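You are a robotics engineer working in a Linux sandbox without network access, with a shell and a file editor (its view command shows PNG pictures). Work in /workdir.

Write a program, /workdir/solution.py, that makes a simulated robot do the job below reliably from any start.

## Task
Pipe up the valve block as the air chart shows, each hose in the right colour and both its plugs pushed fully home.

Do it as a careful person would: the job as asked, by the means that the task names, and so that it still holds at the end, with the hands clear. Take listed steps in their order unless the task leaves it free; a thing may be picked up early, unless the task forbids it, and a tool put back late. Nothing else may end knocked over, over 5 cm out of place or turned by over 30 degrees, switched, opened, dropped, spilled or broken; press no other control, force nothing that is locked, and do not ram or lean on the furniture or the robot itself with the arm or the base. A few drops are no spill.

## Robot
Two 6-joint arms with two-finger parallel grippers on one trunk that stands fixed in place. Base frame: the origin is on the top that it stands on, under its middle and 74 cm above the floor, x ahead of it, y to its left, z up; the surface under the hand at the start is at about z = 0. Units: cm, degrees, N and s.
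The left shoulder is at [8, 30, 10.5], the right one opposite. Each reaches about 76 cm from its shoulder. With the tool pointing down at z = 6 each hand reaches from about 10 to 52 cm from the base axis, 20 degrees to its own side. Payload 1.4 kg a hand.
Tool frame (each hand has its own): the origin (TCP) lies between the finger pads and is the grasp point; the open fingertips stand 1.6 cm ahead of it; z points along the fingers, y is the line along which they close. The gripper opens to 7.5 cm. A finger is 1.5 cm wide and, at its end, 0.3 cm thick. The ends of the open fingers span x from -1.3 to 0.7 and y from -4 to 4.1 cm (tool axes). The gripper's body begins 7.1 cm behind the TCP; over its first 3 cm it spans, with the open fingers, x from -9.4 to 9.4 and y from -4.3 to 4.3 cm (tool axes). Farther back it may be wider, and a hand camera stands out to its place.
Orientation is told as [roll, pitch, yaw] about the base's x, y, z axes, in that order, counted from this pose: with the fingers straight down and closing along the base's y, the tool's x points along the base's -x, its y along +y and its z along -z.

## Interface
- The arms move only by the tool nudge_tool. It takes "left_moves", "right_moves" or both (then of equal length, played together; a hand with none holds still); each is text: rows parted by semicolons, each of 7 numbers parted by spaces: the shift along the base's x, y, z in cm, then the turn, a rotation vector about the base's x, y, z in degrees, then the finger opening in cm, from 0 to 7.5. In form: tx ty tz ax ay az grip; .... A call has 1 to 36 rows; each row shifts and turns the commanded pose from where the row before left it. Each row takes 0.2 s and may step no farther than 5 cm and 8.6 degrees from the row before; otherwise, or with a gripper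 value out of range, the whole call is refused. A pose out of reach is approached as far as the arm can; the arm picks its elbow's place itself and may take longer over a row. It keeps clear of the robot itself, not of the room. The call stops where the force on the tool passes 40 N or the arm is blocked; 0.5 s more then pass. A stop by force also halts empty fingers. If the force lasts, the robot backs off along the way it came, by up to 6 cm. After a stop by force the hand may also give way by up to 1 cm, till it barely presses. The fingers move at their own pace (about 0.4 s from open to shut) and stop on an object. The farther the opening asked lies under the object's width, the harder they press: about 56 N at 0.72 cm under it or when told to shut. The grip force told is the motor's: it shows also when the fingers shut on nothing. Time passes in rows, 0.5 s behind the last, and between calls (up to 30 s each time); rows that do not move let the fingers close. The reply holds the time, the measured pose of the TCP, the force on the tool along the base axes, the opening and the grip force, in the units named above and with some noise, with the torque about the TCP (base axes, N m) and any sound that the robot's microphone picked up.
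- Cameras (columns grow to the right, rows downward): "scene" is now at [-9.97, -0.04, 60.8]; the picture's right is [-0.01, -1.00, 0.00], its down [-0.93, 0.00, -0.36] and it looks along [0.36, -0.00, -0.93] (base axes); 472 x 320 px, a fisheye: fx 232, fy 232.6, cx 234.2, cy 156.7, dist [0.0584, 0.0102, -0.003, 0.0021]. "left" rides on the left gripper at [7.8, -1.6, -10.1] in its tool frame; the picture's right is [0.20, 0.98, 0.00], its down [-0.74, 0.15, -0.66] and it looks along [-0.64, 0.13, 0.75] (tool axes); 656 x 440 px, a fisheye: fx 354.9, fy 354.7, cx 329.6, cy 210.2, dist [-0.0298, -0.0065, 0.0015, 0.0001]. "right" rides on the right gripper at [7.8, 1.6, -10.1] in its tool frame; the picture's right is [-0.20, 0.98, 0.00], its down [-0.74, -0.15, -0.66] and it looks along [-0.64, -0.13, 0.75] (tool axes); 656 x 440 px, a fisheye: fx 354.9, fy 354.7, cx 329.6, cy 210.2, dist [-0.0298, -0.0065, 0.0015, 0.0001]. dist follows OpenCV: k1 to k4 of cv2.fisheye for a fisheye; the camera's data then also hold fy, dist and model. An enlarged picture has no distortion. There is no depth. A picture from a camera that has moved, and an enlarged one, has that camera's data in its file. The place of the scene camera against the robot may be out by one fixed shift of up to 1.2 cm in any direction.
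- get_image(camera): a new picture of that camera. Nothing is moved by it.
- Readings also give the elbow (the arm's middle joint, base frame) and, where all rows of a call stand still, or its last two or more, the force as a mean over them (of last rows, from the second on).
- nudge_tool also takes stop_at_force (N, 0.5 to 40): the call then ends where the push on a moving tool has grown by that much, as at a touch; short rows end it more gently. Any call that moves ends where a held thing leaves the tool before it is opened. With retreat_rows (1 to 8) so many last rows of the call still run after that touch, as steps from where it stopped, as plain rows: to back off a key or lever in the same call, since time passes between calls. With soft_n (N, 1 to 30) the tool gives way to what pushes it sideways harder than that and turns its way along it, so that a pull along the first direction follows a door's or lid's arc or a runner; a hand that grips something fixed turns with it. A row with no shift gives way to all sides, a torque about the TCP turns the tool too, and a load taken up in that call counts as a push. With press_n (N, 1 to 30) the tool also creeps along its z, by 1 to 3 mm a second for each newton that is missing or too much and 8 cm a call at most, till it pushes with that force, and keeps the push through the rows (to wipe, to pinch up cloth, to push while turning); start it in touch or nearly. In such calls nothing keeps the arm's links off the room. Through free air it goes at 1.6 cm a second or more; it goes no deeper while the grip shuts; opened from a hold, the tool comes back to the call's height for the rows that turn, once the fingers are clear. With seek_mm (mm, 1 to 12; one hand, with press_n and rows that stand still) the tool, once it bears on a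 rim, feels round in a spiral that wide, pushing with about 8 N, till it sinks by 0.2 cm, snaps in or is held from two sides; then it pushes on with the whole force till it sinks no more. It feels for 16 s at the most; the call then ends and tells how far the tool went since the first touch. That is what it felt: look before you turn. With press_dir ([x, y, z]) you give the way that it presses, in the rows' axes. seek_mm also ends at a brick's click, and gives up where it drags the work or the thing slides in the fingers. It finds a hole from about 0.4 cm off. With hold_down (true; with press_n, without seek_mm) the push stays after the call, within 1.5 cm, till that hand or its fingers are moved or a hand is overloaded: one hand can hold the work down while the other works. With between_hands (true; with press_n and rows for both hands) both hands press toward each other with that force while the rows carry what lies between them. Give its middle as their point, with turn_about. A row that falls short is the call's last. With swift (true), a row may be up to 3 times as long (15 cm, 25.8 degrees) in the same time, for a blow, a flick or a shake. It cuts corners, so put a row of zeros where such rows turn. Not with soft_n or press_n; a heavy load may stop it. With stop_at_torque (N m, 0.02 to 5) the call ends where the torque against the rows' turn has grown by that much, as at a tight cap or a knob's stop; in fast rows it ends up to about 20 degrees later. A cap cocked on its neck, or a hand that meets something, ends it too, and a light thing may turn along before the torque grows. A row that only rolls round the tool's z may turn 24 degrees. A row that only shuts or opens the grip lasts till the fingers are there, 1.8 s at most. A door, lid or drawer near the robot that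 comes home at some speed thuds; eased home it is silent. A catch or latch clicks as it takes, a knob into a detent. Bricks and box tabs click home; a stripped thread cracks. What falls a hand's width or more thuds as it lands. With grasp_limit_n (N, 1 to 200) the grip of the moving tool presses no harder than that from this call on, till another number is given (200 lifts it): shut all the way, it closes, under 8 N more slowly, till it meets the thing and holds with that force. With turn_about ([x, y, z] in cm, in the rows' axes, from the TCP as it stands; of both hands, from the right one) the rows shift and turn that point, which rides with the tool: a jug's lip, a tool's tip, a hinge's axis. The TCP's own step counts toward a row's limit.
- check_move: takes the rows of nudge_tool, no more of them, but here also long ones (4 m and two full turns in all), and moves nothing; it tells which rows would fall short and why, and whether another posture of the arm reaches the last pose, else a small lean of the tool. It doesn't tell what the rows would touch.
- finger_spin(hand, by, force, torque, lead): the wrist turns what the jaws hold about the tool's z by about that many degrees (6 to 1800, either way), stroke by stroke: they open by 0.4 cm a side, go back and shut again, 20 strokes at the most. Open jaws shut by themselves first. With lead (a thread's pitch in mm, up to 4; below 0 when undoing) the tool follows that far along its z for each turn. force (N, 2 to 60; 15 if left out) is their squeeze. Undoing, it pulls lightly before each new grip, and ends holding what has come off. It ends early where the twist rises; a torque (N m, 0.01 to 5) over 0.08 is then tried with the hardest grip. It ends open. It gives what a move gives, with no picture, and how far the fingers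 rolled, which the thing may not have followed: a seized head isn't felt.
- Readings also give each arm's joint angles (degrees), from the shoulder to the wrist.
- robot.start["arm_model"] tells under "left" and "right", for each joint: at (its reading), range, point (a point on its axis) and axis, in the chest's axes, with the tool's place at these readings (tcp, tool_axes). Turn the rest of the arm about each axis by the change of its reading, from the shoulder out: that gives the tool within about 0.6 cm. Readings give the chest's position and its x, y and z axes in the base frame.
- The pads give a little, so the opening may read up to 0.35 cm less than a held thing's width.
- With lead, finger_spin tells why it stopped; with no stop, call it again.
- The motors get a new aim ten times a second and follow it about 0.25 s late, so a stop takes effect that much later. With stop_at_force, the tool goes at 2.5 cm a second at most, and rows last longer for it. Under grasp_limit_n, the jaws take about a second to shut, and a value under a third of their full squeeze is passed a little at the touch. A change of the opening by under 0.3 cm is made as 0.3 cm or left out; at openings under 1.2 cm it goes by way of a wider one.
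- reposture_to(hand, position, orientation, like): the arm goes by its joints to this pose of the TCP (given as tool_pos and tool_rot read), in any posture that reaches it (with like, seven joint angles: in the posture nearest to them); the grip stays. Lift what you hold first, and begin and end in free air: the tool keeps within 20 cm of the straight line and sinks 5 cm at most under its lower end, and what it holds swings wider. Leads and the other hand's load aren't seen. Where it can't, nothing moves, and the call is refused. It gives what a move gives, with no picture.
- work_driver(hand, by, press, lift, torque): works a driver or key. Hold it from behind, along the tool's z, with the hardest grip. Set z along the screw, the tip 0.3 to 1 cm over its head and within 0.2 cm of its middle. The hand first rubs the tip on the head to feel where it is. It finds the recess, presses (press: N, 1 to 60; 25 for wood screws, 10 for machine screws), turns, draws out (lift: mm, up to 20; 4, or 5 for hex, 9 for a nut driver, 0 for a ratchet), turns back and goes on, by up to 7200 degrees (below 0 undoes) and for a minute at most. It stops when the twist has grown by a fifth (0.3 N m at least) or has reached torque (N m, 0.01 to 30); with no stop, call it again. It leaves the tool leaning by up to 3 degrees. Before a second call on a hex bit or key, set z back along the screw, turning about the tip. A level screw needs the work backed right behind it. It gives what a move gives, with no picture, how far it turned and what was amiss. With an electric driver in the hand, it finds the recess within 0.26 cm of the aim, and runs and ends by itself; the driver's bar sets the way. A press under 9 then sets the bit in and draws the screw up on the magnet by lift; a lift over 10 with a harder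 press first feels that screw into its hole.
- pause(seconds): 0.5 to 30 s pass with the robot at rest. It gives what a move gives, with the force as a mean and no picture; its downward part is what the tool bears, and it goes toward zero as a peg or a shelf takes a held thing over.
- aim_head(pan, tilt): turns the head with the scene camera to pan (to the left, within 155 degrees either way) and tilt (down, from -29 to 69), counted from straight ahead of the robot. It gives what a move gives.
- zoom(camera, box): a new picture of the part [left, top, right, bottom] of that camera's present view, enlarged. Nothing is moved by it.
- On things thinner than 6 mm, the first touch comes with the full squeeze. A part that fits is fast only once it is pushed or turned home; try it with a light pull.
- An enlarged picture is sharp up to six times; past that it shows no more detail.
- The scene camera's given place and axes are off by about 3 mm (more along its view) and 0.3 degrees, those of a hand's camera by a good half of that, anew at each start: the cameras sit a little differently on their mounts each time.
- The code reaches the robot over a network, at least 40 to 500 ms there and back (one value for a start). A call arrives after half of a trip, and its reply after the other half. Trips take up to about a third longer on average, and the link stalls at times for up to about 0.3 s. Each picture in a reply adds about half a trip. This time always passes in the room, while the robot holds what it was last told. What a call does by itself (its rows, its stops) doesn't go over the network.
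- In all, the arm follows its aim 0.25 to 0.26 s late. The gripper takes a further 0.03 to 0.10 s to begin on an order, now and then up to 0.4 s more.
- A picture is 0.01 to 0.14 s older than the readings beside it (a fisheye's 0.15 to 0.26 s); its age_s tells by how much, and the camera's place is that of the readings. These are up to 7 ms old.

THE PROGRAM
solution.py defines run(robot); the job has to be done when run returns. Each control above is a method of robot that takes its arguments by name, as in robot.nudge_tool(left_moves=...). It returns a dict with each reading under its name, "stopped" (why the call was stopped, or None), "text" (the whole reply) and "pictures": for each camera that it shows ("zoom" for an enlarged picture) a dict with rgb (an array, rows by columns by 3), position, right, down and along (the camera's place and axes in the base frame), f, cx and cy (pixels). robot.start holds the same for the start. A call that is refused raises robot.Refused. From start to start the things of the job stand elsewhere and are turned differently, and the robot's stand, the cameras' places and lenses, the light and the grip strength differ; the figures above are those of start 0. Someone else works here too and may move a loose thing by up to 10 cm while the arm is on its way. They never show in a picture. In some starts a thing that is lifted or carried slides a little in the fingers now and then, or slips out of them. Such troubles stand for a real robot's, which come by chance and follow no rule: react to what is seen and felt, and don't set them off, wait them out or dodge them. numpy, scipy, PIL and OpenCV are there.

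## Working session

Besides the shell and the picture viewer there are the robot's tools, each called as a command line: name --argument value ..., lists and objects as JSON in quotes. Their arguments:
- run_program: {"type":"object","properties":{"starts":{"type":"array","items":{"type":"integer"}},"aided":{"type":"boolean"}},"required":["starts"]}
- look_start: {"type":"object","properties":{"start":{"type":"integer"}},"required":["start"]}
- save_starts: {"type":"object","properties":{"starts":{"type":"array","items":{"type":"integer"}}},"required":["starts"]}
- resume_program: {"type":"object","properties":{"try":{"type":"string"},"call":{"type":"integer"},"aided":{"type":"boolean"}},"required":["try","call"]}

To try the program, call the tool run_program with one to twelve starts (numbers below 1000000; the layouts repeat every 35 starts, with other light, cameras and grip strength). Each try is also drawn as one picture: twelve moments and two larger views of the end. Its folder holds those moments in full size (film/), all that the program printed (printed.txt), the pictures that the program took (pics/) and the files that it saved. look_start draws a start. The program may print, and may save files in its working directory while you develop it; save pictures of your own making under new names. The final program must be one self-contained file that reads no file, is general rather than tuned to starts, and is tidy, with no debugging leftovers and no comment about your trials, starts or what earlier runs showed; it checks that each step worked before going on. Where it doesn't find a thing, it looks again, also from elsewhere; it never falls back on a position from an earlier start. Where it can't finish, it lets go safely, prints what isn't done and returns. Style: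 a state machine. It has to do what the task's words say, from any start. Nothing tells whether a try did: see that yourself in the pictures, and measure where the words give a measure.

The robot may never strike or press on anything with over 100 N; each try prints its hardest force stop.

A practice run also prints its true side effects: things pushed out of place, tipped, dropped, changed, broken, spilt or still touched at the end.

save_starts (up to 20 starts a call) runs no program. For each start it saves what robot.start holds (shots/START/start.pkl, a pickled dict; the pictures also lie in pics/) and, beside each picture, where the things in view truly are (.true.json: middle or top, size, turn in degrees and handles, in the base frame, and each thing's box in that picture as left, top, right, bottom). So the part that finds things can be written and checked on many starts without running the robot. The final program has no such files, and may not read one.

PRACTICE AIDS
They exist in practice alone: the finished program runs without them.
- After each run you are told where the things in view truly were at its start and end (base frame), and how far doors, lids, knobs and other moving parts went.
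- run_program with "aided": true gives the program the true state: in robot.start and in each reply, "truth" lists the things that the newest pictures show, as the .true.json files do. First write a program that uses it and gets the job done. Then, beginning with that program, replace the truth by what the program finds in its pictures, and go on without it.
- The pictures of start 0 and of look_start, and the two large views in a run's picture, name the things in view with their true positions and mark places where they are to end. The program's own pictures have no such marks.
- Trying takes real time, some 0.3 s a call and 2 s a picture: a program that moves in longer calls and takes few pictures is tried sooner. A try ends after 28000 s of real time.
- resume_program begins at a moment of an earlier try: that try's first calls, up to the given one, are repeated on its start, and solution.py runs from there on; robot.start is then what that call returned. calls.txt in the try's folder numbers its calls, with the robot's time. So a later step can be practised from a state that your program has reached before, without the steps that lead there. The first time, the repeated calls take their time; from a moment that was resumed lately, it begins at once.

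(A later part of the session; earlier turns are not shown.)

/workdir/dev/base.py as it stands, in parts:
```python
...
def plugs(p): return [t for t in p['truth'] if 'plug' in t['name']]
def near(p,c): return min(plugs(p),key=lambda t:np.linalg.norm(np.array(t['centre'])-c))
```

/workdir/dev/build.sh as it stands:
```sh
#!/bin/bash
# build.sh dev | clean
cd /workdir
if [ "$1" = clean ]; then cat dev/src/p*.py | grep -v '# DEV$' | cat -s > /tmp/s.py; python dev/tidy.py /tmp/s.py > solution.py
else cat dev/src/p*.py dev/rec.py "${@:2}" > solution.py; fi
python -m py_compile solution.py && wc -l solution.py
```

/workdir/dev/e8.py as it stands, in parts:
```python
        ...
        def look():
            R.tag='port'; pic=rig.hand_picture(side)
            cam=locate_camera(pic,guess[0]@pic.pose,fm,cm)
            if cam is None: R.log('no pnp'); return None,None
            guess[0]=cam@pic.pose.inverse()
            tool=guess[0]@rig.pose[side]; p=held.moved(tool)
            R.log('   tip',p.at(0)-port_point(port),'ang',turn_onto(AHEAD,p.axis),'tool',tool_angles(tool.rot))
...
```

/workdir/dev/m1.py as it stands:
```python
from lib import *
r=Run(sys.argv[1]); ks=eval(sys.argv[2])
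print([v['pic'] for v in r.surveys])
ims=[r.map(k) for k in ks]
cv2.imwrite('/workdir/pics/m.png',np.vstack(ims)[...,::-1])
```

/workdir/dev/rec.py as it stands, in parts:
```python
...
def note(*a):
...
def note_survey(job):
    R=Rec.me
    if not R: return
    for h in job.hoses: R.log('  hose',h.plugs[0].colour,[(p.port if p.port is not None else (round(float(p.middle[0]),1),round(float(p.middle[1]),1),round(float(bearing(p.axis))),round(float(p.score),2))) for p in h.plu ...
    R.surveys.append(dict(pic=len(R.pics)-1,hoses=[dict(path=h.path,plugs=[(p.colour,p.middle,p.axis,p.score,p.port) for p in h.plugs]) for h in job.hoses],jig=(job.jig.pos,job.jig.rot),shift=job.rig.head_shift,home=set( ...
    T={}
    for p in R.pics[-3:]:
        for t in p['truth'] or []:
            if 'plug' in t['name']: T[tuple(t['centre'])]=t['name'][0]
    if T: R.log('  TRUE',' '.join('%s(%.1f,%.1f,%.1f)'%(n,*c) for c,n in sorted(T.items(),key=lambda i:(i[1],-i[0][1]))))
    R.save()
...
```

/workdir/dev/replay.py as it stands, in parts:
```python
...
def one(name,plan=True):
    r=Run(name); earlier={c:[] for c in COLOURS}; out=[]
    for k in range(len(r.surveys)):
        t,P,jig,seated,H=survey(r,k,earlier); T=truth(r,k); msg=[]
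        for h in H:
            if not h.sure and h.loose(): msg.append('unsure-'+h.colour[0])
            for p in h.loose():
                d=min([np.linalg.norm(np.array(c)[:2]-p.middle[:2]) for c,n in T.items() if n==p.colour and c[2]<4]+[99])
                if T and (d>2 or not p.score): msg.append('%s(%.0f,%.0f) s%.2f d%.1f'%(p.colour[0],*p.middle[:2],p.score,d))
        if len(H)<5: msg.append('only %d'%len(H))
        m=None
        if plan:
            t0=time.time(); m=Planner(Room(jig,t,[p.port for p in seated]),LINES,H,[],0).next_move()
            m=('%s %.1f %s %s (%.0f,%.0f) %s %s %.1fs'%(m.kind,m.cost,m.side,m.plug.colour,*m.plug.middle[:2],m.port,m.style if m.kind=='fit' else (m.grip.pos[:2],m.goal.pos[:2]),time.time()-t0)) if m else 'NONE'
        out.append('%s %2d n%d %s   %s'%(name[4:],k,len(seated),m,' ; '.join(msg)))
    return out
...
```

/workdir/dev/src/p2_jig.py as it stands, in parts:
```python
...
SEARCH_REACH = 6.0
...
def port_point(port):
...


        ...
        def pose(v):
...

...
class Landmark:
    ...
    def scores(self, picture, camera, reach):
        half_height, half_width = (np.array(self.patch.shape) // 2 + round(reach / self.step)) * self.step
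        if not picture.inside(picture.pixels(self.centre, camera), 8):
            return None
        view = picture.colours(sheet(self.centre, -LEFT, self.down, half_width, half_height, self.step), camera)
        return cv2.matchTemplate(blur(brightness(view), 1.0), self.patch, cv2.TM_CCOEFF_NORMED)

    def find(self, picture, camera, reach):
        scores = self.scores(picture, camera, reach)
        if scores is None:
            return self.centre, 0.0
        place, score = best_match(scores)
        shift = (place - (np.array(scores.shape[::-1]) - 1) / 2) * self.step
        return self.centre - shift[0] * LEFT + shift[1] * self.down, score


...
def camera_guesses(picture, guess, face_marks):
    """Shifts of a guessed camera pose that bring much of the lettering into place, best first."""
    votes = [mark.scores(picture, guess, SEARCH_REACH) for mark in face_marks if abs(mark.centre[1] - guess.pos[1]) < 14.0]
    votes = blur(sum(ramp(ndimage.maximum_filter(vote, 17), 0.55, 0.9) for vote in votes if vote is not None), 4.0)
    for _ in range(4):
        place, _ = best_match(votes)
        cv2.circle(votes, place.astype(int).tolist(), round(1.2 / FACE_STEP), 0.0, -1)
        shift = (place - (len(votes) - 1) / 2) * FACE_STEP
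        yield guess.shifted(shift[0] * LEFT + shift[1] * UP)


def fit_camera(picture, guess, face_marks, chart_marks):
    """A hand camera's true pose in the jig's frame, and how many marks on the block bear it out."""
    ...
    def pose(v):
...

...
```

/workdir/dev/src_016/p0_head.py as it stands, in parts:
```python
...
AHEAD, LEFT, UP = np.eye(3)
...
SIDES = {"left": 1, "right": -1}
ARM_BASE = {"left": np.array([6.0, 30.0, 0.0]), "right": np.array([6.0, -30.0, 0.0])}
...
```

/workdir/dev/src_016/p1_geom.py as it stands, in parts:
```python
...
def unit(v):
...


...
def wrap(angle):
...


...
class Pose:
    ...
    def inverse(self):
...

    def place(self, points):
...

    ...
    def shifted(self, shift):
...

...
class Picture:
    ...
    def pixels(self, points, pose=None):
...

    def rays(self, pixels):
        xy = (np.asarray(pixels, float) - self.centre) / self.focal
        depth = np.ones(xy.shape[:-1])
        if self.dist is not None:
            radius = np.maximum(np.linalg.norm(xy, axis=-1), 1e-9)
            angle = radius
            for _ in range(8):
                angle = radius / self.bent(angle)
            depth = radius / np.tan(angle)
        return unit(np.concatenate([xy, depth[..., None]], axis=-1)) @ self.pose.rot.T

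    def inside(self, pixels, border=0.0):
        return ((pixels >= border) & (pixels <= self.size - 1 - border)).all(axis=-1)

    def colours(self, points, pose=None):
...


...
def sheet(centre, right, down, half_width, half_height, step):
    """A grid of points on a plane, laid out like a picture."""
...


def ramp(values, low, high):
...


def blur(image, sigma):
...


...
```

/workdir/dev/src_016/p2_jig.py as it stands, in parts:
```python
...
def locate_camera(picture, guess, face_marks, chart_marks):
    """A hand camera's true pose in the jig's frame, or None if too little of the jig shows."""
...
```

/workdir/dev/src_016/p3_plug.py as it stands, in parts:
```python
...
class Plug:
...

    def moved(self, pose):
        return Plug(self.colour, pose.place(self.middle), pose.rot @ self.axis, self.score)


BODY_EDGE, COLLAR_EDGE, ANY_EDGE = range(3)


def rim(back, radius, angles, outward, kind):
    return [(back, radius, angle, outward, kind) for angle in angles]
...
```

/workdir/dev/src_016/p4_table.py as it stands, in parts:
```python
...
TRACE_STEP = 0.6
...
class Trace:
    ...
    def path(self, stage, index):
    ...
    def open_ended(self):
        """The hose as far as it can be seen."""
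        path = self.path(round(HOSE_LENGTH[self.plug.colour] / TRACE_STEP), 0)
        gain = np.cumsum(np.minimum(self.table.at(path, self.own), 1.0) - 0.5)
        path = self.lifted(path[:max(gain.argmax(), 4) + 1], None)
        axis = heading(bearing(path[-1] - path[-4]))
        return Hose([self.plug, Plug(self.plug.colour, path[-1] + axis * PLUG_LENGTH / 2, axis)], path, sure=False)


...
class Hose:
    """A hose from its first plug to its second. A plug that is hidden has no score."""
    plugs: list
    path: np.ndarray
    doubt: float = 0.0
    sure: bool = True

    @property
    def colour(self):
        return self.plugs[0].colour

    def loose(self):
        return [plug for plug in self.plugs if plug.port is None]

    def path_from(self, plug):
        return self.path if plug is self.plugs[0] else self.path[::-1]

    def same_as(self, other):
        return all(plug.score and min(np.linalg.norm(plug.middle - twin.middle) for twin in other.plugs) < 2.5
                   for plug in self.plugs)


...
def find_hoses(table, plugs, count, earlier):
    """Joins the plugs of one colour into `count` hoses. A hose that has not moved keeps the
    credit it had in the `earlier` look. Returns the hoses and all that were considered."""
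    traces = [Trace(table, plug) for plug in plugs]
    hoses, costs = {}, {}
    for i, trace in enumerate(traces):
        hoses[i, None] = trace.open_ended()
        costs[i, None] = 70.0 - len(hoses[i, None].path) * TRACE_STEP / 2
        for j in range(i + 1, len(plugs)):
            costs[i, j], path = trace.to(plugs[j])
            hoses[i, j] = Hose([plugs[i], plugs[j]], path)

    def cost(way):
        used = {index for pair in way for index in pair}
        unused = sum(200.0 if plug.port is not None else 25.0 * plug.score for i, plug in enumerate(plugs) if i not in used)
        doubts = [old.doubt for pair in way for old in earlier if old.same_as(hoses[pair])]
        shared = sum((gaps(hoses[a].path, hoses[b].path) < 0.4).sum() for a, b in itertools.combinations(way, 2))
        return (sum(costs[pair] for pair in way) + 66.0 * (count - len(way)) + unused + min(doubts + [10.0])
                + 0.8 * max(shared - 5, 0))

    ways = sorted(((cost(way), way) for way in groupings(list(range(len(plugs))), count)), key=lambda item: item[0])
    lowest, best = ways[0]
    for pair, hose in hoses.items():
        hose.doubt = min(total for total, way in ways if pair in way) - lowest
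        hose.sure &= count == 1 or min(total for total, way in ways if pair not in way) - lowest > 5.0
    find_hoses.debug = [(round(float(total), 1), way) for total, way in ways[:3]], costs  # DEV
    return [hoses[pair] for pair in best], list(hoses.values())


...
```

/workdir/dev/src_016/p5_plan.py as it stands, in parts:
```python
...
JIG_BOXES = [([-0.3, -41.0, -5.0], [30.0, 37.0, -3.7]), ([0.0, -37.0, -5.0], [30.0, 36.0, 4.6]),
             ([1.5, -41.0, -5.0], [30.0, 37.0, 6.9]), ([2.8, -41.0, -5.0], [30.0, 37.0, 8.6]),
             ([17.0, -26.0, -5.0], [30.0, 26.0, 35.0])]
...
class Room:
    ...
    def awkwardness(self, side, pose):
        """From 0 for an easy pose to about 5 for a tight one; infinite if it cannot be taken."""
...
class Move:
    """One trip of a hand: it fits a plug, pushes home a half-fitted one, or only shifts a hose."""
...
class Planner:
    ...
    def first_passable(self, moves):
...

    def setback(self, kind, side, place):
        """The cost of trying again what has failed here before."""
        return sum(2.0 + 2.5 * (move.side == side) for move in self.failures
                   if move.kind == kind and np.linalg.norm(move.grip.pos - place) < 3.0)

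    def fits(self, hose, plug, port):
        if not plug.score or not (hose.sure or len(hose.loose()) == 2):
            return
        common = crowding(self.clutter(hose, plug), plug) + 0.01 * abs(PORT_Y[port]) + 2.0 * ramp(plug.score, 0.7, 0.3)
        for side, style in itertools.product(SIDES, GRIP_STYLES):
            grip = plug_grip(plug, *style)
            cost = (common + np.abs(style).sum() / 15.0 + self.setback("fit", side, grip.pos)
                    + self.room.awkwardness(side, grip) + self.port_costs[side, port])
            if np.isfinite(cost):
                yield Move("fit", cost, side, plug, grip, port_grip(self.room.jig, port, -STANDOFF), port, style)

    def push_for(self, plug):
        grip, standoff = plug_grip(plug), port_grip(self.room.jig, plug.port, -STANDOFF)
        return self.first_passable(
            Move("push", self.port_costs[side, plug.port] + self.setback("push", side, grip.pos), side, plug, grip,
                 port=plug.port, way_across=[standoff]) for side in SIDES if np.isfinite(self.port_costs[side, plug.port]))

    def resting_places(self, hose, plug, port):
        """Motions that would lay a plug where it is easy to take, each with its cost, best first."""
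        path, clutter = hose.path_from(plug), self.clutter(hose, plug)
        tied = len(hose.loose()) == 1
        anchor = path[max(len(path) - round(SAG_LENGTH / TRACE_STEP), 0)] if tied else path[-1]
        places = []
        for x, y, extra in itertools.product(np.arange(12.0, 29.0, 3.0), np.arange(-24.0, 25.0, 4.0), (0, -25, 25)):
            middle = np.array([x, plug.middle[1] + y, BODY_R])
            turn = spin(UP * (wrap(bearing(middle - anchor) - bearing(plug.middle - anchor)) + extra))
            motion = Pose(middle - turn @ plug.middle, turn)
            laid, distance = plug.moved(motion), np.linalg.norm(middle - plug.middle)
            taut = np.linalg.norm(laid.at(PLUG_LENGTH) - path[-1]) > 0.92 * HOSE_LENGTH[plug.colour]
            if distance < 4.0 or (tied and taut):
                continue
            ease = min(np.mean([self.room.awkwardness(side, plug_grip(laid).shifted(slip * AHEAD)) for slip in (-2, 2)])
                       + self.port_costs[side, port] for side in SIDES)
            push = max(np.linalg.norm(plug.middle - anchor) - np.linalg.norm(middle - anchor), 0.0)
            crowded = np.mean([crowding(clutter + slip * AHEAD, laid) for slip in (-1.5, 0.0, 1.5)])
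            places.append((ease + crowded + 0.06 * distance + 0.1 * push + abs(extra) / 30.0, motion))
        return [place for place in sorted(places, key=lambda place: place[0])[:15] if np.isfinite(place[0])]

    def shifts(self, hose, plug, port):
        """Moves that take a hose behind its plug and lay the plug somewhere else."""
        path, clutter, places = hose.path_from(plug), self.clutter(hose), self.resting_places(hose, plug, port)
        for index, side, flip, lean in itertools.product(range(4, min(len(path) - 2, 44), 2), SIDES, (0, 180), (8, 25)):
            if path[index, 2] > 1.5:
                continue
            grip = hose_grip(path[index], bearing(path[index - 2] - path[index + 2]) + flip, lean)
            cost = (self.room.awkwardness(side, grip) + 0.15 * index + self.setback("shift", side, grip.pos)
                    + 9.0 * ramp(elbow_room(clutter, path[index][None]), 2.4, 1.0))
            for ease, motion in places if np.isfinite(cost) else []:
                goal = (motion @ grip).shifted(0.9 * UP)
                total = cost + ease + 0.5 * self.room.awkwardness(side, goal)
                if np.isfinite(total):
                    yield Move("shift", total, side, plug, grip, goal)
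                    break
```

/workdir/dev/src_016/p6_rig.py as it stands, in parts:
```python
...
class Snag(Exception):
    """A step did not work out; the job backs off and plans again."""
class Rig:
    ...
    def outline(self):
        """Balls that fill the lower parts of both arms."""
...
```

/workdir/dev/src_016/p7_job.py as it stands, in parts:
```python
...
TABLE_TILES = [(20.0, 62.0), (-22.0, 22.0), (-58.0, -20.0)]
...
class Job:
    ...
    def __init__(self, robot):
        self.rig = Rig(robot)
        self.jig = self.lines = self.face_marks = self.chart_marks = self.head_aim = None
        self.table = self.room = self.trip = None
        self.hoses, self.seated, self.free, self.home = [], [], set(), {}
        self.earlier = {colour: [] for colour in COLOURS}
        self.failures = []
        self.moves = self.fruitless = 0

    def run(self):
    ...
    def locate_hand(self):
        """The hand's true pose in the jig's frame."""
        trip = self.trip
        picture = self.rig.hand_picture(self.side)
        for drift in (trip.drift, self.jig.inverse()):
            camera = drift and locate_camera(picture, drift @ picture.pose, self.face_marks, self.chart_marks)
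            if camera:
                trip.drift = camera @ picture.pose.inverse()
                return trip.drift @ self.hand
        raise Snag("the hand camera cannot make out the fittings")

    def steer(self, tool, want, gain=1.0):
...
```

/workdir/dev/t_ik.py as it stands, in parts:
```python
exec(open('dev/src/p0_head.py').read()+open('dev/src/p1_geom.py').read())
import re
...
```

```bash
cd /workdir/dev; python m1.py 016_start1 "[6,7,8]"; grep -E "hose orange|MOVE|TRUE" ../runs/016_start1/log.txt | sed -n '18,40p' | cut -c1-220
```

```text
[10, 31, 38, 58, 77, 84, 103, 123, 130, 151, 170, 177, 184, 205, 239]
[174 322s p77]   hose orange [(27.4, -6.1, 68, 0.95), (14.8, -42.3, -112, 0.88)] sure
[174 322s p77]   TRUE b(16.6,33.7,0.7) b(36.8,25.0,4.5) b(36.8,8.0,4.5) b(36.8,4.0,4.5) o(22.4,2.8,0.7) o(26.4,-6.3,0.7) o(29.1,-34.7,0.7) o(14.2,-42.3,0.7) w(20.1,20.1,0.6) w(22.2,-28.7,0.6)
[174 322s p77] MOVE shift 3.78 left blue [17.33 34.15  0.7 ] 97.50 port None (0.0, 0.0) grip [18.56 22.52  1.18] [-77.99   8.     0.  ] goal [21.73 26.68  2.08]
[191 368s p84]   hose orange [(30.1, -34.9, -83, 0.98), (23.3, 2.9, 98, 0.92)] sure
[191 368s p84]   hose orange [(27.4, -6.1, 68, 0.95), (14.8, -42.3, -112, 0.88)] sure
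[191 368s p84]   TRUE b(21.7,37.1,0.6) b(36.8,25.0,4.5) b(36.8,8.0,4.5) b(36.8,4.0,4.5) o(22.4,2.8,0.7) o(26.4,-6.3,0.7) o(29.1,-34.7,0.7) o(14.2,-42.3,0.7) w(20.1,20.1,0.6) w(22.2,-28.7,0.6)
[191 368s p84] MOVE fit 0.18 left blue [22.6  37.55  0.7 ] 90.00 port 1 (0, 0) grip [22.6  35.77  1.57] [90. 38.  0.] goal [30.85 18.13  5.37]
[235 452s p103]   hose orange [(30.1, -34.9, -83, 0.97), (23.3, 2.9, 98, 0.92)] sure
[235 452s p103]   hose orange [(27.4, -6.1, 68, 0.95), (14.8, -42.3, -112, 0.89)] sure
[235 452s p103]   TRUE b(36.8,25.0,4.5) b(36.9,18.0,4.5) b(36.8,8.0,4.5) b(36.8,4.0,4.5) o(22.4,2.8,0.7) o(26.4,-6.3,0.7) o(29.1,-34.7,0.7) o(14.2,-42.3,0.7) w(20.1,20.1,0.6) w(22.2,-28.7,0.6)
[235 452s p103] MOVE fit 1.34 right orange [27.41 -6.09  0.7 ] 67.50 port 5 (0, 0) grip [26.73 -7.73  1.57] [67.5 38.   0. ] goal [30.85 -3.87  5.37]
[282 536s p123]   hose orange [5, (17.5, -31.1, -105, 1.0)] sure
[282 536s p123]   hose orange [(30.1, -34.9, -83, 0.98), (23.3, 2.9, 98, 0.91)] sure
[282 536s p123]   TRUE b(36.8,25.0,4.5) b(36.9,18.0,4.5) b(36.8,8.0,4.5) b(36.8,4.0,4.5) o(22.4,2.8,0.7) o(36.8,-4.0,4.5) o(16.7,-31.2,0.7) o(29.1,-34.7,0.7) w(20.1,20.0,0.6) w(22.0,-28.8,0.6)
[282 536s p123] MOVE shift 3.41 right orange [ 17.46 -31.13   0.7 ] -105.00 port None (0.0, 0.0) grip [ 18.89 -22.01   1.18] [78.01  8.    0.  ] goal [ 22.78 -25.98   2.08]
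[299 583s p130]   hose orange [5, (24.3, -33.9, -98, 0.96)] sure
[299 583s p130]   hose orange [(30.1, -34.9, -83, 0.98), (37.8, -3.4, 19, 0.0)] UNSURE
[299 583s p130]   TRUE b(36.8,25.0,4.5) b(36.9,18.0,4.5) b(36.8,8.0,4.5) b(36.8,4.0,4.5) o(22.4,2.8,0.7) o(36.8,-4.0,4.5) o(23.5,-33.6,0.8) o(29.1,-34.7,0.7) w(19.9,19.4,0.6) w(22.5,-29.1,0.6)
[299 583s p130] MOVE fit 1.23 right orange [ 24.33 -33.95   0.7 ] -97.50 port 8 (15, 0) grip [ 24.38 -32.18   1.57] [-82.5  38.    0. ] goal [ 30.85 -22.87   5.37]
[348 672s p151]   hose orange [5, 8] sure
[348 672s p151]   hose orange [(30.1, -34.7, -83, 0.97), (23.5, 2.9, 98, 0.94)] sure
[348 672s p151]   TRUE b(36.8,25.0,4.5) b(36.9,18.0,4.5) b(36.8,8.0,4.5) b(36.8,4.0,4.5) o(22.6,2.9,0.6) o(36.8,-4.0,4.5) o(36.8,-23.0,4.5) o(29.3,-34.6,0.6) w(20.9,19.1,0.7) w(23.6,-29.5,0.7)
[348 672s p151] MOVE fit 0.18 right orange [ 30.07 -34.75   0.7 ] -82.50 port 7 (0, 0) grip [ 29.84 -32.98   1.57] [-82.5  38.    0. ] goal [ 30.85 -17.87   5.37]
```

View /workdir/pics/m.png

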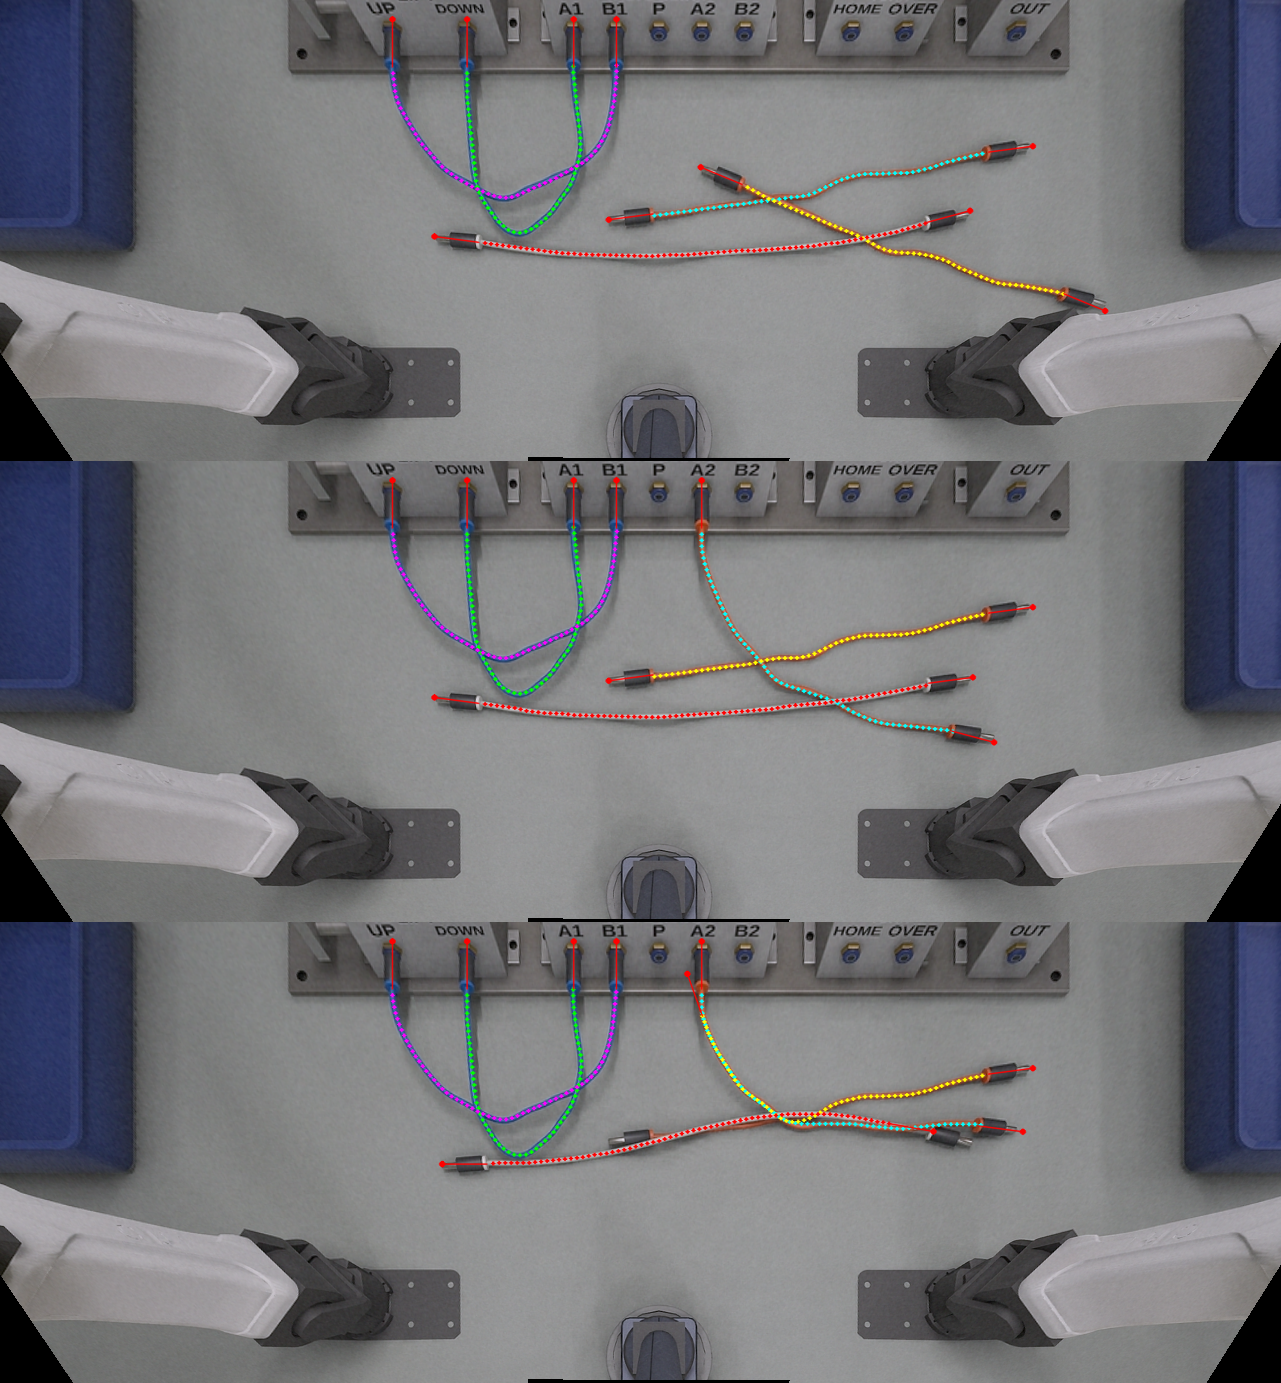

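```bash
cd /workdir/dev; python - <<'E'
def sub(f,a,b,n=1):
    s=open('src/'+f).read(); assert s.count(a)==n,(f,a,s.count(a)); open('src/'+f,'w').write(s.replace(a,b))
# locating the hand camera
sub('p7_job.py','''        for drift in (trip.drift, self.jig.inverse()):
            camera = drift and locate_camera(picture, drift @ picture.pose, self.face_marks, self.chart_marks)
            if camera:
                trip.drift = camera @ picture.pose.inverse()
                return trip.drift @ self.hand
        raise Snag("the hand camera cannot make out the fittings")
''','''        known = [trip.drift @ picture.pose] if trip.drift else []
        for guesses in (known, camera_guesses(picture, self.jig.inverse() @ picture.pose, self.face_marks)):
            fits = [fit_camera(picture, guess, self.face_marks, self.chart_marks) for guess in guesses]
            camera, support = max(fits, key=lambda fit: fit[1], default=(None, 0))
            note("   support", [fit[1] for fit in fits])  # DEV
            if support >= 8:
                trip.drift = camera @ picture.pose.inverse()
                return trip.drift @ self.hand
        raise Snag("the hand camera cannot make out the fittings")
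''')
# memory of pairings
sub('p3_plug.py','''    def moved(self, pose):
        return Plug(self.colour, pose.place(self.middle), pose.rot @ self.axis, self.score)
''','''    def moved(self, pose):
        return Plug(self.colour, pose.place(self.middle), pose.rot @ self.axis, self.score)

    def same_as(self, other):
        if self.port is not None or other.port is not None:
            return self.port == other.port
        return self.score * other.score > 0 and np.linalg.norm(self.middle - other.middle) < 1.5 and self.axis @ other.axis > 0.9
''')
sub('p4_table.py','''    """A hose from its first plug to its second. A plug that is hidden has no score."""
    plugs: list
    path: np.ndarray
    doubt: float = 0.0
    sure: bool = True
''','''    """A hose from its first plug to its second. A plug that is hidden has no score.
    The verdict is 1 if the two surely belong together, -1 if surely not, else 0."""
    plugs: list
    path: np.ndarray
    verdict: int = 0
''')
sub('p4_table.py','''        return all(plug.score and min(np.linalg.norm(plug.middle - twin.middle) for twin in other.plugs) < 2.5
                   for plug in self.plugs)
''','''        return all(any(plug.same_as(twin) for twin in other.plugs) for plug in self.plugs)
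''')
sub('p4_table.py',', path, sure=False)',', path)')
sub('p4_table.py','''    """Joins the plugs of one colour into `count` hoses. A hose that has not moved keeps the
    credit it had in the `earlier` look. Returns the hoses and all that were considered."""''','''    """Joins the plugs of one colour into `count` hoses. Where plugs have not moved, the verdicts
    of the `earlier` look count too. Returns the hoses and all that were considered."""''')
sub('p4_table.py','''            hoses[i, j] = Hose([plugs[i], plugs[j]], path)
''','''            hoses[i, j] = Hose([plugs[i], plugs[j]], path)
            costs[i, j] -= 8.0 * max((old.verdict for old in earlier if old.same_as(hoses[i, j])), default=0)
''')
sub('p4_table.py','''        doubts = [old.doubt for pair in way for old in earlier if old.same_as(hoses[pair])]
''','')
sub('p4_table.py','''        return (sum(costs[pair] for pair in way) + 66.0 * (count - len(way)) + unused + min(doubts + [10.0])
                + 0.8 * max(shared - 5, 0))
''','''        return sum(costs[pair] for pair in way) + 66.0 * (count - len(way)) + unused + 0.8 * max(shared - 5, 0)
''')
sub('p4_table.py','''    lowest, best = ways[0]
    for pair, hose in hoses.items():
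        hose.doubt = min(total for total, way in ways if pair in way) - lowest
        hose.sure &= count == 1 or min(total for total, way in ways if pair not in way) - lowest > 5.0
''','''    for pair, hose in hoses.items():
        lead = min(total for total, way in ways if pair not in way) - min(total for total, way in ways if pair in way)
        hose.verdict = int(np.sign(lead)) if abs(lead) > 6.0 else 0
''')
sub('p4_table.py','return [hoses[pair] for pair in best], list','return [hoses[pair] for pair in ways[0][1]], list')
sub('p5_plan.py','''        if not plug.score or not (hose.sure or len(hose.loose()) == 2):
            return
''','''        """Moves that fit a plug; none if it is hidden, or if it might be the end of another hose."""
        rivals = any(other is not hose and other.colour == hose.colour and other.loose() for other in self.hoses)
        if not plug.score or (len(hose.loose()) == 1 and rivals and hose.verdict < 1):
            return
''')
sub('p7_job.py','''            self.fruitless = 0
''','''            trip.move.plug.port = trip.move.port
            self.fruitless = 0
''')
# setbacks and variety
sub('p5_plan.py','''    def setback(self, kind, side, place):
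        """The cost of trying again what has failed here before."""
        return sum(2.0 + 2.5 * (move.side == side) for move in self.failures
                   if move.kind == kind and np.linalg.norm(move.grip.pos - place) < 3.0)
''','''    def setback(self, kind, side, place, port=None):
        """The cost of trying again what has failed before at this place or fitting."""
        return sum((2.0 + 2.5 * (move.side == side)) * (np.linalg.norm(move.grip.pos - place) < 3.0)
                   + (port is not None and (move.side, move.port) == (side, port))
                   for move in self.failures if move.kind == kind)
''')
sub('p5_plan.py','self.setback("fit", side, grip.pos)','self.setback("fit", side, grip.pos, port)')
sub('p5_plan.py','''        """Motions that would lay a plug where it is easy to take, each with its cost, best first."""
''','''        """Motions that would lay a plug where it is easy to take, each with its cost, best first.
        The longer nothing has been fitted, the more the choice is varied."""
        whims = np.random.default_rng(self.fruitless)
''')
sub('p5_plan.py','''            places.append((ease + crowded + 0.06 * distance + 0.1 * push + abs(extra) / 30.0, motion))
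''','''            whim = whims.uniform(0.0, np.clip(self.fruitless - 1, 0, 6))
            places.append((ease + crowded + whim + 0.06 * distance + 0.1 * push + abs(extra) / 30.0, motion))
''')
sub('p5_plan.py','''            for ease, motion in places if np.isfinite(cost) else []:
                goal = (motion @ grip).shifted(0.9 * UP)
                total = cost + ease + 0.5 * self.room.awkwardness(side, goal)
                if np.isfinite(total):
''','''            tether = (len(path) - index) * TRACE_STEP - 1.5 if len(hose.loose()) == 1 else np.inf
            for ease, motion in places if np.isfinite(cost) else []:
                goal = (motion @ grip).shifted(0.9 * UP)
                total = cost + ease + 0.5 * self.room.awkwardness(side, goal)
                if np.isfinite(total) and np.linalg.norm(goal.pos - path[-1]) < tether:
''')
E
sed -i "s/'sure' if h.sure else 'UNSURE'/h.verdict/" rec.py; sed -i 's/if not h.sure and h.loose()/if h.verdict<1 and h.loose()/' replay.py
grep -n "sure\|doubt\|locate_camera" src/*.py
```

```text
src/p0_head.py:41:# The plug, measured back from its tip.
src/p4_table.py:161:    The verdict is 1 if the two surely belong together, -1 if surely not, else 0."""
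src/p7_job.py:232:        """Measures how the plug sits in the fingers, against the plain wall under the fitting."""
```

```bash
cd /workdir/dev; python - <<'E'
def sub(f,a,b,n=1):
    s=open('src/'+f).read(); assert s.count(a)==n,(f,a,s.count(a)); open('src/'+f,'w').write(s.replace(a,b))
sub('p5_plan.py','''        rivals = any(other is not hose and other.colour == hose.colour and other.loose() for other in self.hoses)
        if not plug.score or (len(hose.loose()) == 1 and rivals and hose.verdict < 1):
''','''        open_lines = (sum(line.colour == hose.colour for line in self.lines)
                      - sum(other.colour == hose.colour and not other.loose() for other in self.hoses))
        if not plug.score or (len(hose.loose()) == 1 and open_lines > 1 and hose.verdict < 1):
''')
sub('p2_jig.py','''        half_height, half_width = (np.array(self.patch.shape) // 2 + round(reach / self.step)) * self.step
        if not picture.inside(picture.pixels(self.centre, camera), 8):
            return None
        view = picture.colours(sheet(self.centre, -LEFT, self.down, half_width, half_height, self.step), camera)
''','''        cells = round(reach / self.step)
        if not picture.inside(picture.pixels(self.centre, camera), 8):
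            return np.zeros((2 * cells + 1,) * 2, np.float32)
        half = (len(self.patch) // 2 + cells) * self.step
        view = picture.colours(sheet(self.centre, -LEFT, self.down, half, half, self.step), camera)
''')
sub('p2_jig.py','''        if scores is None:
            return self.centre, 0.0
''','')
sub('p2_jig.py','''    votes = [mark.scores(picture, guess, SEARCH_REACH) for mark in face_marks if abs(mark.centre[1] - guess.pos[1]) < 14.0]
    votes = blur(sum(ramp(ndimage.maximum_filter(vote, 17), 0.55, 0.9) for vote in votes if vote is not None), 4.0)
''','''    near = [mark for mark in face_marks if abs(mark.centre[1] - guess.pos[1]) < 14.0]
    scores = [ndimage.maximum_filter(mark.scores(picture, guess, SEARCH_REACH), 17) for mark in near]
    votes = blur(ramp(np.array(scores), 0.55, 0.9).sum(axis=0), 4.0)
''')
E
cat > tidy.py <<'E'
import ast,sys,re
lines=open(sys.argv[1]).read().split('\n'); tree=ast.parse('\n'.join(lines))
big=set()
for n in tree.body:
    if isinstance(n,(ast.FunctionDef,ast.ClassDef)):
        big.add(min([n.lineno]+[d.lineno for d in n.decorator_list])-1)
        k=n.end_lineno
        while k<len(lines) and not lines[k].strip(): k+=1
        big.add(k)
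big|={k for k,l in enumerate(lines) if l.startswith('# ----')}
out=[]
for k,l in enumerate(lines):
    if k in big and l.strip():
        while out and not out[-1].strip(): out.pop()
        out+=['']*(1 if out[-1].startswith('# ----') else 2)
    out.append(l)
text='\n'.join(out).rstrip()+'\n'
print(text,end='')
words=re.findall(r'[A-Za-z_]\w*',text)
t=ast.parse(text); names=set()
for n in ast.walk(t):
    if isinstance(n,(ast.FunctionDef,ast.ClassDef)): names.add(n.name)
    if isinstance(n,ast.Name) and isinstance(n.ctx,ast.Store): names.add(n.id)
    if isinstance(n,ast.Attribute) and isinstance(n.ctx,ast.Store): names.add(n.attr)
    if isinstance(n,ast.alias): names.add(n.asname or n.name)
print('once only:',[n for n in names if words.count(n)<2],file=sys.stderr)
print('long:',[k+1 for k,l in enumerate(text.split('\n')) if len(l)>120],file=sys.stderr)
E
./build.sh clean; cd ..; awk 'length>120{print FILENAME":"FNR": "$0}' dev/src/*.py | grep -v 'DEV$'
```

```text
1804 solution.py
dev/src/p2_jig.py:167:         points, seen = np.array([(point, seen) for point, seen, score, needed in found if score > needed]).swapaxes(0, 1)
dev/src/p3_plug.py:23:         return self.score * other.score > 0 and np.linalg.norm(self.middle - other.middle) < 1.5 and self.axis @ other.axis > 0.9
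dev/src/p3_plug.py:51:         self.kinds = np.where((colour == "white") & (np.abs(outline[:, 2] - 180) < 60), ANY_EDGE, outline[:, 4]).astype(int)
dev/src/p4_table.py:63:         scores = cv2.matchTemplate(blur(around * weights, 3.5) + 0.004, blur(near.layers * weights, 3.5), cv2.TM_CCORR_NORMED)
dev/src/p4_table.py:143:         totals = [costs + np.minimum(np.linalg.norm(points - end, axis=1) / 0.5, 20.0) ** 2 + (wrap(angles - angle) / 20.0) ** 2
dev/src/p4_table.py:211:         unused = sum(200.0 if plug.port is not None else 25.0 * plug.score for i, plug in enumerate(plugs) if i not in used)
dev/src/p5_plan.py:20:     (base[0], base[1] + aside, 3.7, top) for base in ARM_BASE.values() for aside, top in ((0, 16.0), (-6.5, 2.0), (6.5, 2.0))])
dev/src/p5_plan.py:82:         boxes = JIG_BOXES + [(port_point(port) - [3.3, 0.7, 0.7], port_point(port) + [0.0, 0.7, 0.7]) for port in seated]
dev/src/p5_plan.py:262:                  port=plug.port, way_across=[standoff]) for side in SIDES if np.isfinite(self.port_costs[side, plug.port]))
dev/src/p7_job.py:75:         return [self.rig.head_picture(np.array([[x, y, 0.0] for x in (5.0, 44.0) for y in span])) for span in TABLE_TILES]
dev/src/p7_job.py:109:         for port, colour in ((port, line.colour) for line in self.lines for port in line.ports if port not in self.free):
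dev/src/p7_job.py:179:         nearest = max((other for hose in self.hoses for other in hose.loose() if other.score and other.colour == plug.colour),once only: ['rays', '__matmul__']
long: [482, 570, 598, 782, 862, 930, 977, 1039, 1219, 1476, 1509, 1574]
```

```bash
cd /workdir/dev; grep -n "\.rays(" *.py | head -3; python - <<'E'
def sub(f,a,b,n=1):
    s=open('src/'+f).read(); assert s.count(a)==n,(f,a,s.count(a)); open('src/'+f,'w').write(s.replace(a,b))
s=open('src/p1_geom.py').read(); a=s.index('    def rays('); b=s.index('    def inside('); open('src/p1_geom.py','w').write(s[:a]+s[b:])
sub('p2_jig.py','''        points, seen = np.array([(point, seen) for point, seen, score, needed in found if score > needed]).swapaxes(0, 1)
''','''        matches = [(point, seen) for point, seen, score, needed in found if score > needed]
        points, seen = np.array(matches).swapaxes(0, 1)
''')
sub('p3_plug.py','''        return self.score * other.score > 0 and np.linalg.norm(self.middle - other.middle) < 1.5 and self.axis @ other.axis > 0.9
''','''        both_seen = self.score > 0 and other.score > 0
        return both_seen and np.linalg.norm(self.middle - other.middle) < 1.5 and self.axis @ other.axis > 0.9
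''')
sub('p3_plug.py','''        self.kinds = np.where((colour == "white") & (np.abs(outline[:, 2] - 180) < 60), ANY_EDGE, outline[:, 4]).astype(int)
''','''        faint = (colour == "white") & (np.abs(outline[:, 2] - 180) < 60)
        self.kinds = np.where(faint, ANY_EDGE, outline[:, 4]).astype(int)
''')
sub('p4_table.py','''        scores = cv2.matchTemplate(blur(around * weights, 3.5) + 0.004, blur(near.layers * weights, 3.5), cv2.TM_CCORR_NORMED)
''','''        scores = cv2.matchTemplate(blur(around * weights, 3.5) + 0.004, blur(near.layers * weights, 3.5),
                                   cv2.TM_CCORR_NORMED)
''')
sub('p4_table.py','''20.0) ** 2 + (wrap(angles - angle) / 20.0) ** 2
                  + (((stage''','''20.0) ** 2
                  + (wrap(angles - angle) / 20.0) ** 2 + (((stage''')
sub('p4_table.py','''else 25.0 * plug.score for i, plug in enumerate(plugs) if i not in used)''','''else 25.0 * plug.score
                     for i, plug in enumerate(plugs) if i not in used)''')
sub('p5_plan.py','''    (base[0], base[1] + aside, 3.7, top) for base in ARM_BASE.values() for aside, top in ((0, 16.0), (-6.5, 2.0), (6.5, 2.0))])''',
'''    (base[0], base[1] + aside, 3.7, top)
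    for base in ARM_BASE.values() for aside, top in ((0, 16.0), (-6.5, 2.0), (6.5, 2.0))])''')
sub('p5_plan.py','''        boxes = JIG_BOXES + [(port_point(port) - [3.3, 0.7, 0.7], port_point(port) + [0.0, 0.7, 0.7]) for port in seated]
''','''        boxes = JIG_BOXES + [port_point(port) + [[-3.3, -0.7, -0.7], [0.0, 0.7, 0.7]] for port in seated]
''')
sub('p5_plan.py','''        return self.first_passable(
            Move("push", self.port_costs[side, plug.port] + self.setback("push", side, grip.pos), side, plug, grip,
                 port=plug.port, way_across=[standoff]) for side in SIDES if np.isfinite(self.port_costs[side, plug.port]))
''','''        costs = {side: self.port_costs[side, plug.port] + self.setback("push", side, grip.pos) for side in SIDES}
        return self.first_passable(Move("push", cost, side, plug, grip, port=plug.port, way_across=[standoff])
                                   for side, cost in costs.items() if np.isfinite(cost))
''')
sub('p7_job.py','''for x in (5.0, 44.0) for y in span])) for span in TABLE_TILES]''','''for x in (5.0, 44.0) for y in span]))
                for span in TABLE_TILES]''')
sub('p7_job.py','''        for port, colour in ((port, line.colour) for line in self.lines for port in line.ports if port not in self.free):
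''','''        in_use = {port: line.colour for line in self.lines for port in line.ports if port not in self.free}
        for port, colour in in_use.items():
''')
sub('p7_job.py','''        nearest = max((other for hose in self.hoses for other in hose.loose() if other.score and other.colour == plug.colour),
                      key=lambda other: unit(other.middle + offset - eye) @ unit(plug.middle - eye))
        if nearest is not move.plug:
''','''        alike = [other for hose in self.hoses if hose.colour == plug.colour for other in hose.loose() if other.score]
        if max(alike, key=lambda other: unit(other.middle + offset - eye) @ unit(plug.middle - eye)) is not move.plug:
''')
E
./build.sh clean; time python replay.py '016_start1' ; python replay.py '016_start11'; python t25.py 016_start12 | head -8
```

```text
1800 solution.py
start1  0 n0 fit 0.0 left blue (32,4) 3 (0, 0) 0.2s   
start1  1 n1 shift 1.6 left blue (21,33) None (array([20.87, 27.01]), array([25.83, 27.13])) 0.3s   
start1  2 n1 fit 0.2 left blue (27,33) 0 (0, 0) 0.1s   
start1  3 n2 fit 0.1 left blue (13,-4) 2 (0, 0) 0.1s   
start1  4 n3 shift 3.8 left blue (17,34) None (array([18.56, 22.52]), array([21.73, 26.68])) 0.4s   
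start1  5 n3 fit 0.2 left blue (23,38) 1 (0, 0) 0.1s   
start1  6 n4 fit 1.3 right orange (27,-6) 5 (0, 0) 0.1s   
start1  7 n5 shift 3.4 right orange (17,-31) None (array([ 18.89, -22.01]), array([ 22.78, -25.98])) 0.4s   
start1  8 n5 fit 1.2 right orange (24,-34) 8 (15, 0) 0.0s   o(38,-3) s0.00 d16.6 ; w(25,-25) s0.00 d4.5
start1  9 n6 fit 0.2 right orange (30,-35) 7 (0, 0) 0.1s   
start1 10 n7 shift 9.9 left orange (23,10) None (array([23.45,  5.48]), array([19.02,  5.59])) 0.4s   
start1 11 n7 shift 5.0 left orange (20,10) None (array([23.38, -5.36]), array([20.72, -7.13])) 0.3s   
start1 12 n7 fit 4.9 right orange (20,9) 6 (0, 0) 0.1s   
start1 13 n8 fit 0.0 right white (14,18) 4 (0, 0) 0.0s   
start1 14 n9 fit 1.9 right white (27,-29) 9 (15, 0) 0.0s   
start11  0 n0 fit 0.1 left blue (29,9) 2 (0, 0) 0.1s   
start11  1 n1 fit 0.2 left blue (27,37) 1 (0, 0) 0.1s   
start11  2 n2 fit 1.0 right orange (32,-0) 5 (0, -14) 0.1s   
start11  3 n3 fit 0.2 right orange (31,-32) 8 (0, 0) 0.0s   
start11  4 n4 fit 0.1 right orange (22,5) 6 (0, 0) 0.0s   
start11  5 n5 shift 6.3 right orange (13,-33) None (array([ 21.43, -15.04]), array([ 23.69, -17.56])) 0.3s   
start11  6 n5 shift 4.2 right orange (18,-34) None (array([ 21.4 , -18.03]), array([ 24.39, -21.82])) 0.3s   
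start11  7 n5 shift 3.6 right orange (18,-35) None (array([ 21.58, -20.97]), array([ 25.14, -24.75])) 0.3s   
start11  8 n5 shift 3.6 right orange (18,-35) None (array([ 21.53, -21.6 ]), array([ 25.3 , -25.27])) 0.3s   
start11  9 n5 shift 3.8 right orange (18,-35) None (array([ 21.46, -21.59]), array([ 25.33, -25.22])) 0.3s   
start11 10 n5 shift 3.6 right orange (18,-35) None (array([ 21.54, -21.65]), array([ 25.3 , -25.32])) 0.3s   
start11 11 n5 shift 3.8 right orange (17,-35) None (array([ 21.4 , -21.72]), array([ 25.5 , -25.17])) 0.3s   
start11 12 n5 shift 3.6 right orange (18,-35) None (array([ 21.44, -21.67]), array([ 25.38, -25.24])) 0.3s   
start11 13 n6 fit 0.0 right white (18,5) 4 (0, 0) 0.0s   
start11 14 n7 shift 2.9 right orange (17,-34) None (array([ 19.16, -22.67]), array([ 22.5 , -26.63])) 0.3s   
start11 15 n7 shift 2.9 right orange (17,-34) None (array([ 19.16, -22.67]), array([ 22.5 , -26.63])) 0.3s   
start11 16 n7 fit 4.1 right orange (20,-35) 7 (0, -14) 0.1s   
start11 17 n8 fit 0.0 left blue (11,-2) 3 (0, 0) 0.0s   
start11 18 n9 shift 4.0 left blue (14,30) None (array([19.1 , 16.81]), array([24.42, 20.16])) 0.3s   
start11 19 n9 fit 1.2 left blue (22,32) 0 (-15, 0) 0.0s   
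016_start12 15 right y-6 n [41, 39, 6, 6] other 6 shift [ 1.44  0.26 -0.73] rot [-1.51  2.66  0.45] 1.3s
016_start12 43 right y-16 n [31, 0, 5, 28] other 5 shift [ 1.28  0.56 -0.71] rot [-0.43  2.79  0.49] 1.2s
016_start12 61 right y-21 n [28, 27, 0, 25] other 0 shift [ 1.21  0.88 -0.66] rot [0.41 2.7  0.56] 1.2s
016_start12 81 right y-2 n [28, 0, 4, 0] other 4 shift [ 1.44  0.23 -0.78] rot [-1.78  2.59  0.54] 0.9s
016_start12 104 right y2 n [26, 24, 4, 0] other 4 shift [ 1.43  0.17 -0.82] rot [-2.07  2.52  0.54] 1.0s
016_start12 140 right y-32 n [18, 0, 18, 0] other 0 shift [ 1.33  1.54 -0.6 ] rot [2.24 2.05 0.54] 0.7s
016_start12 159 left y3 n [33, 4, 0, 31] other 4 shift [ 1.35  2.53 -0.97] rot [ 2.39  3.04 -0.49] 1.1s
016_start12 170 left y16 n [15, 0, 0, 0] other 0 shift [ 0.97  2.07 -0.91] rot [ 0.72  3.37 -0.45] 0.7sonce only: ['__matmul__']
long: []

real	0m40.163s
user	0m38.987s
sys	0m0.660s
```

```bash
cd /workdir; dev/build.sh dev
```

```text
1877 solution.py
```

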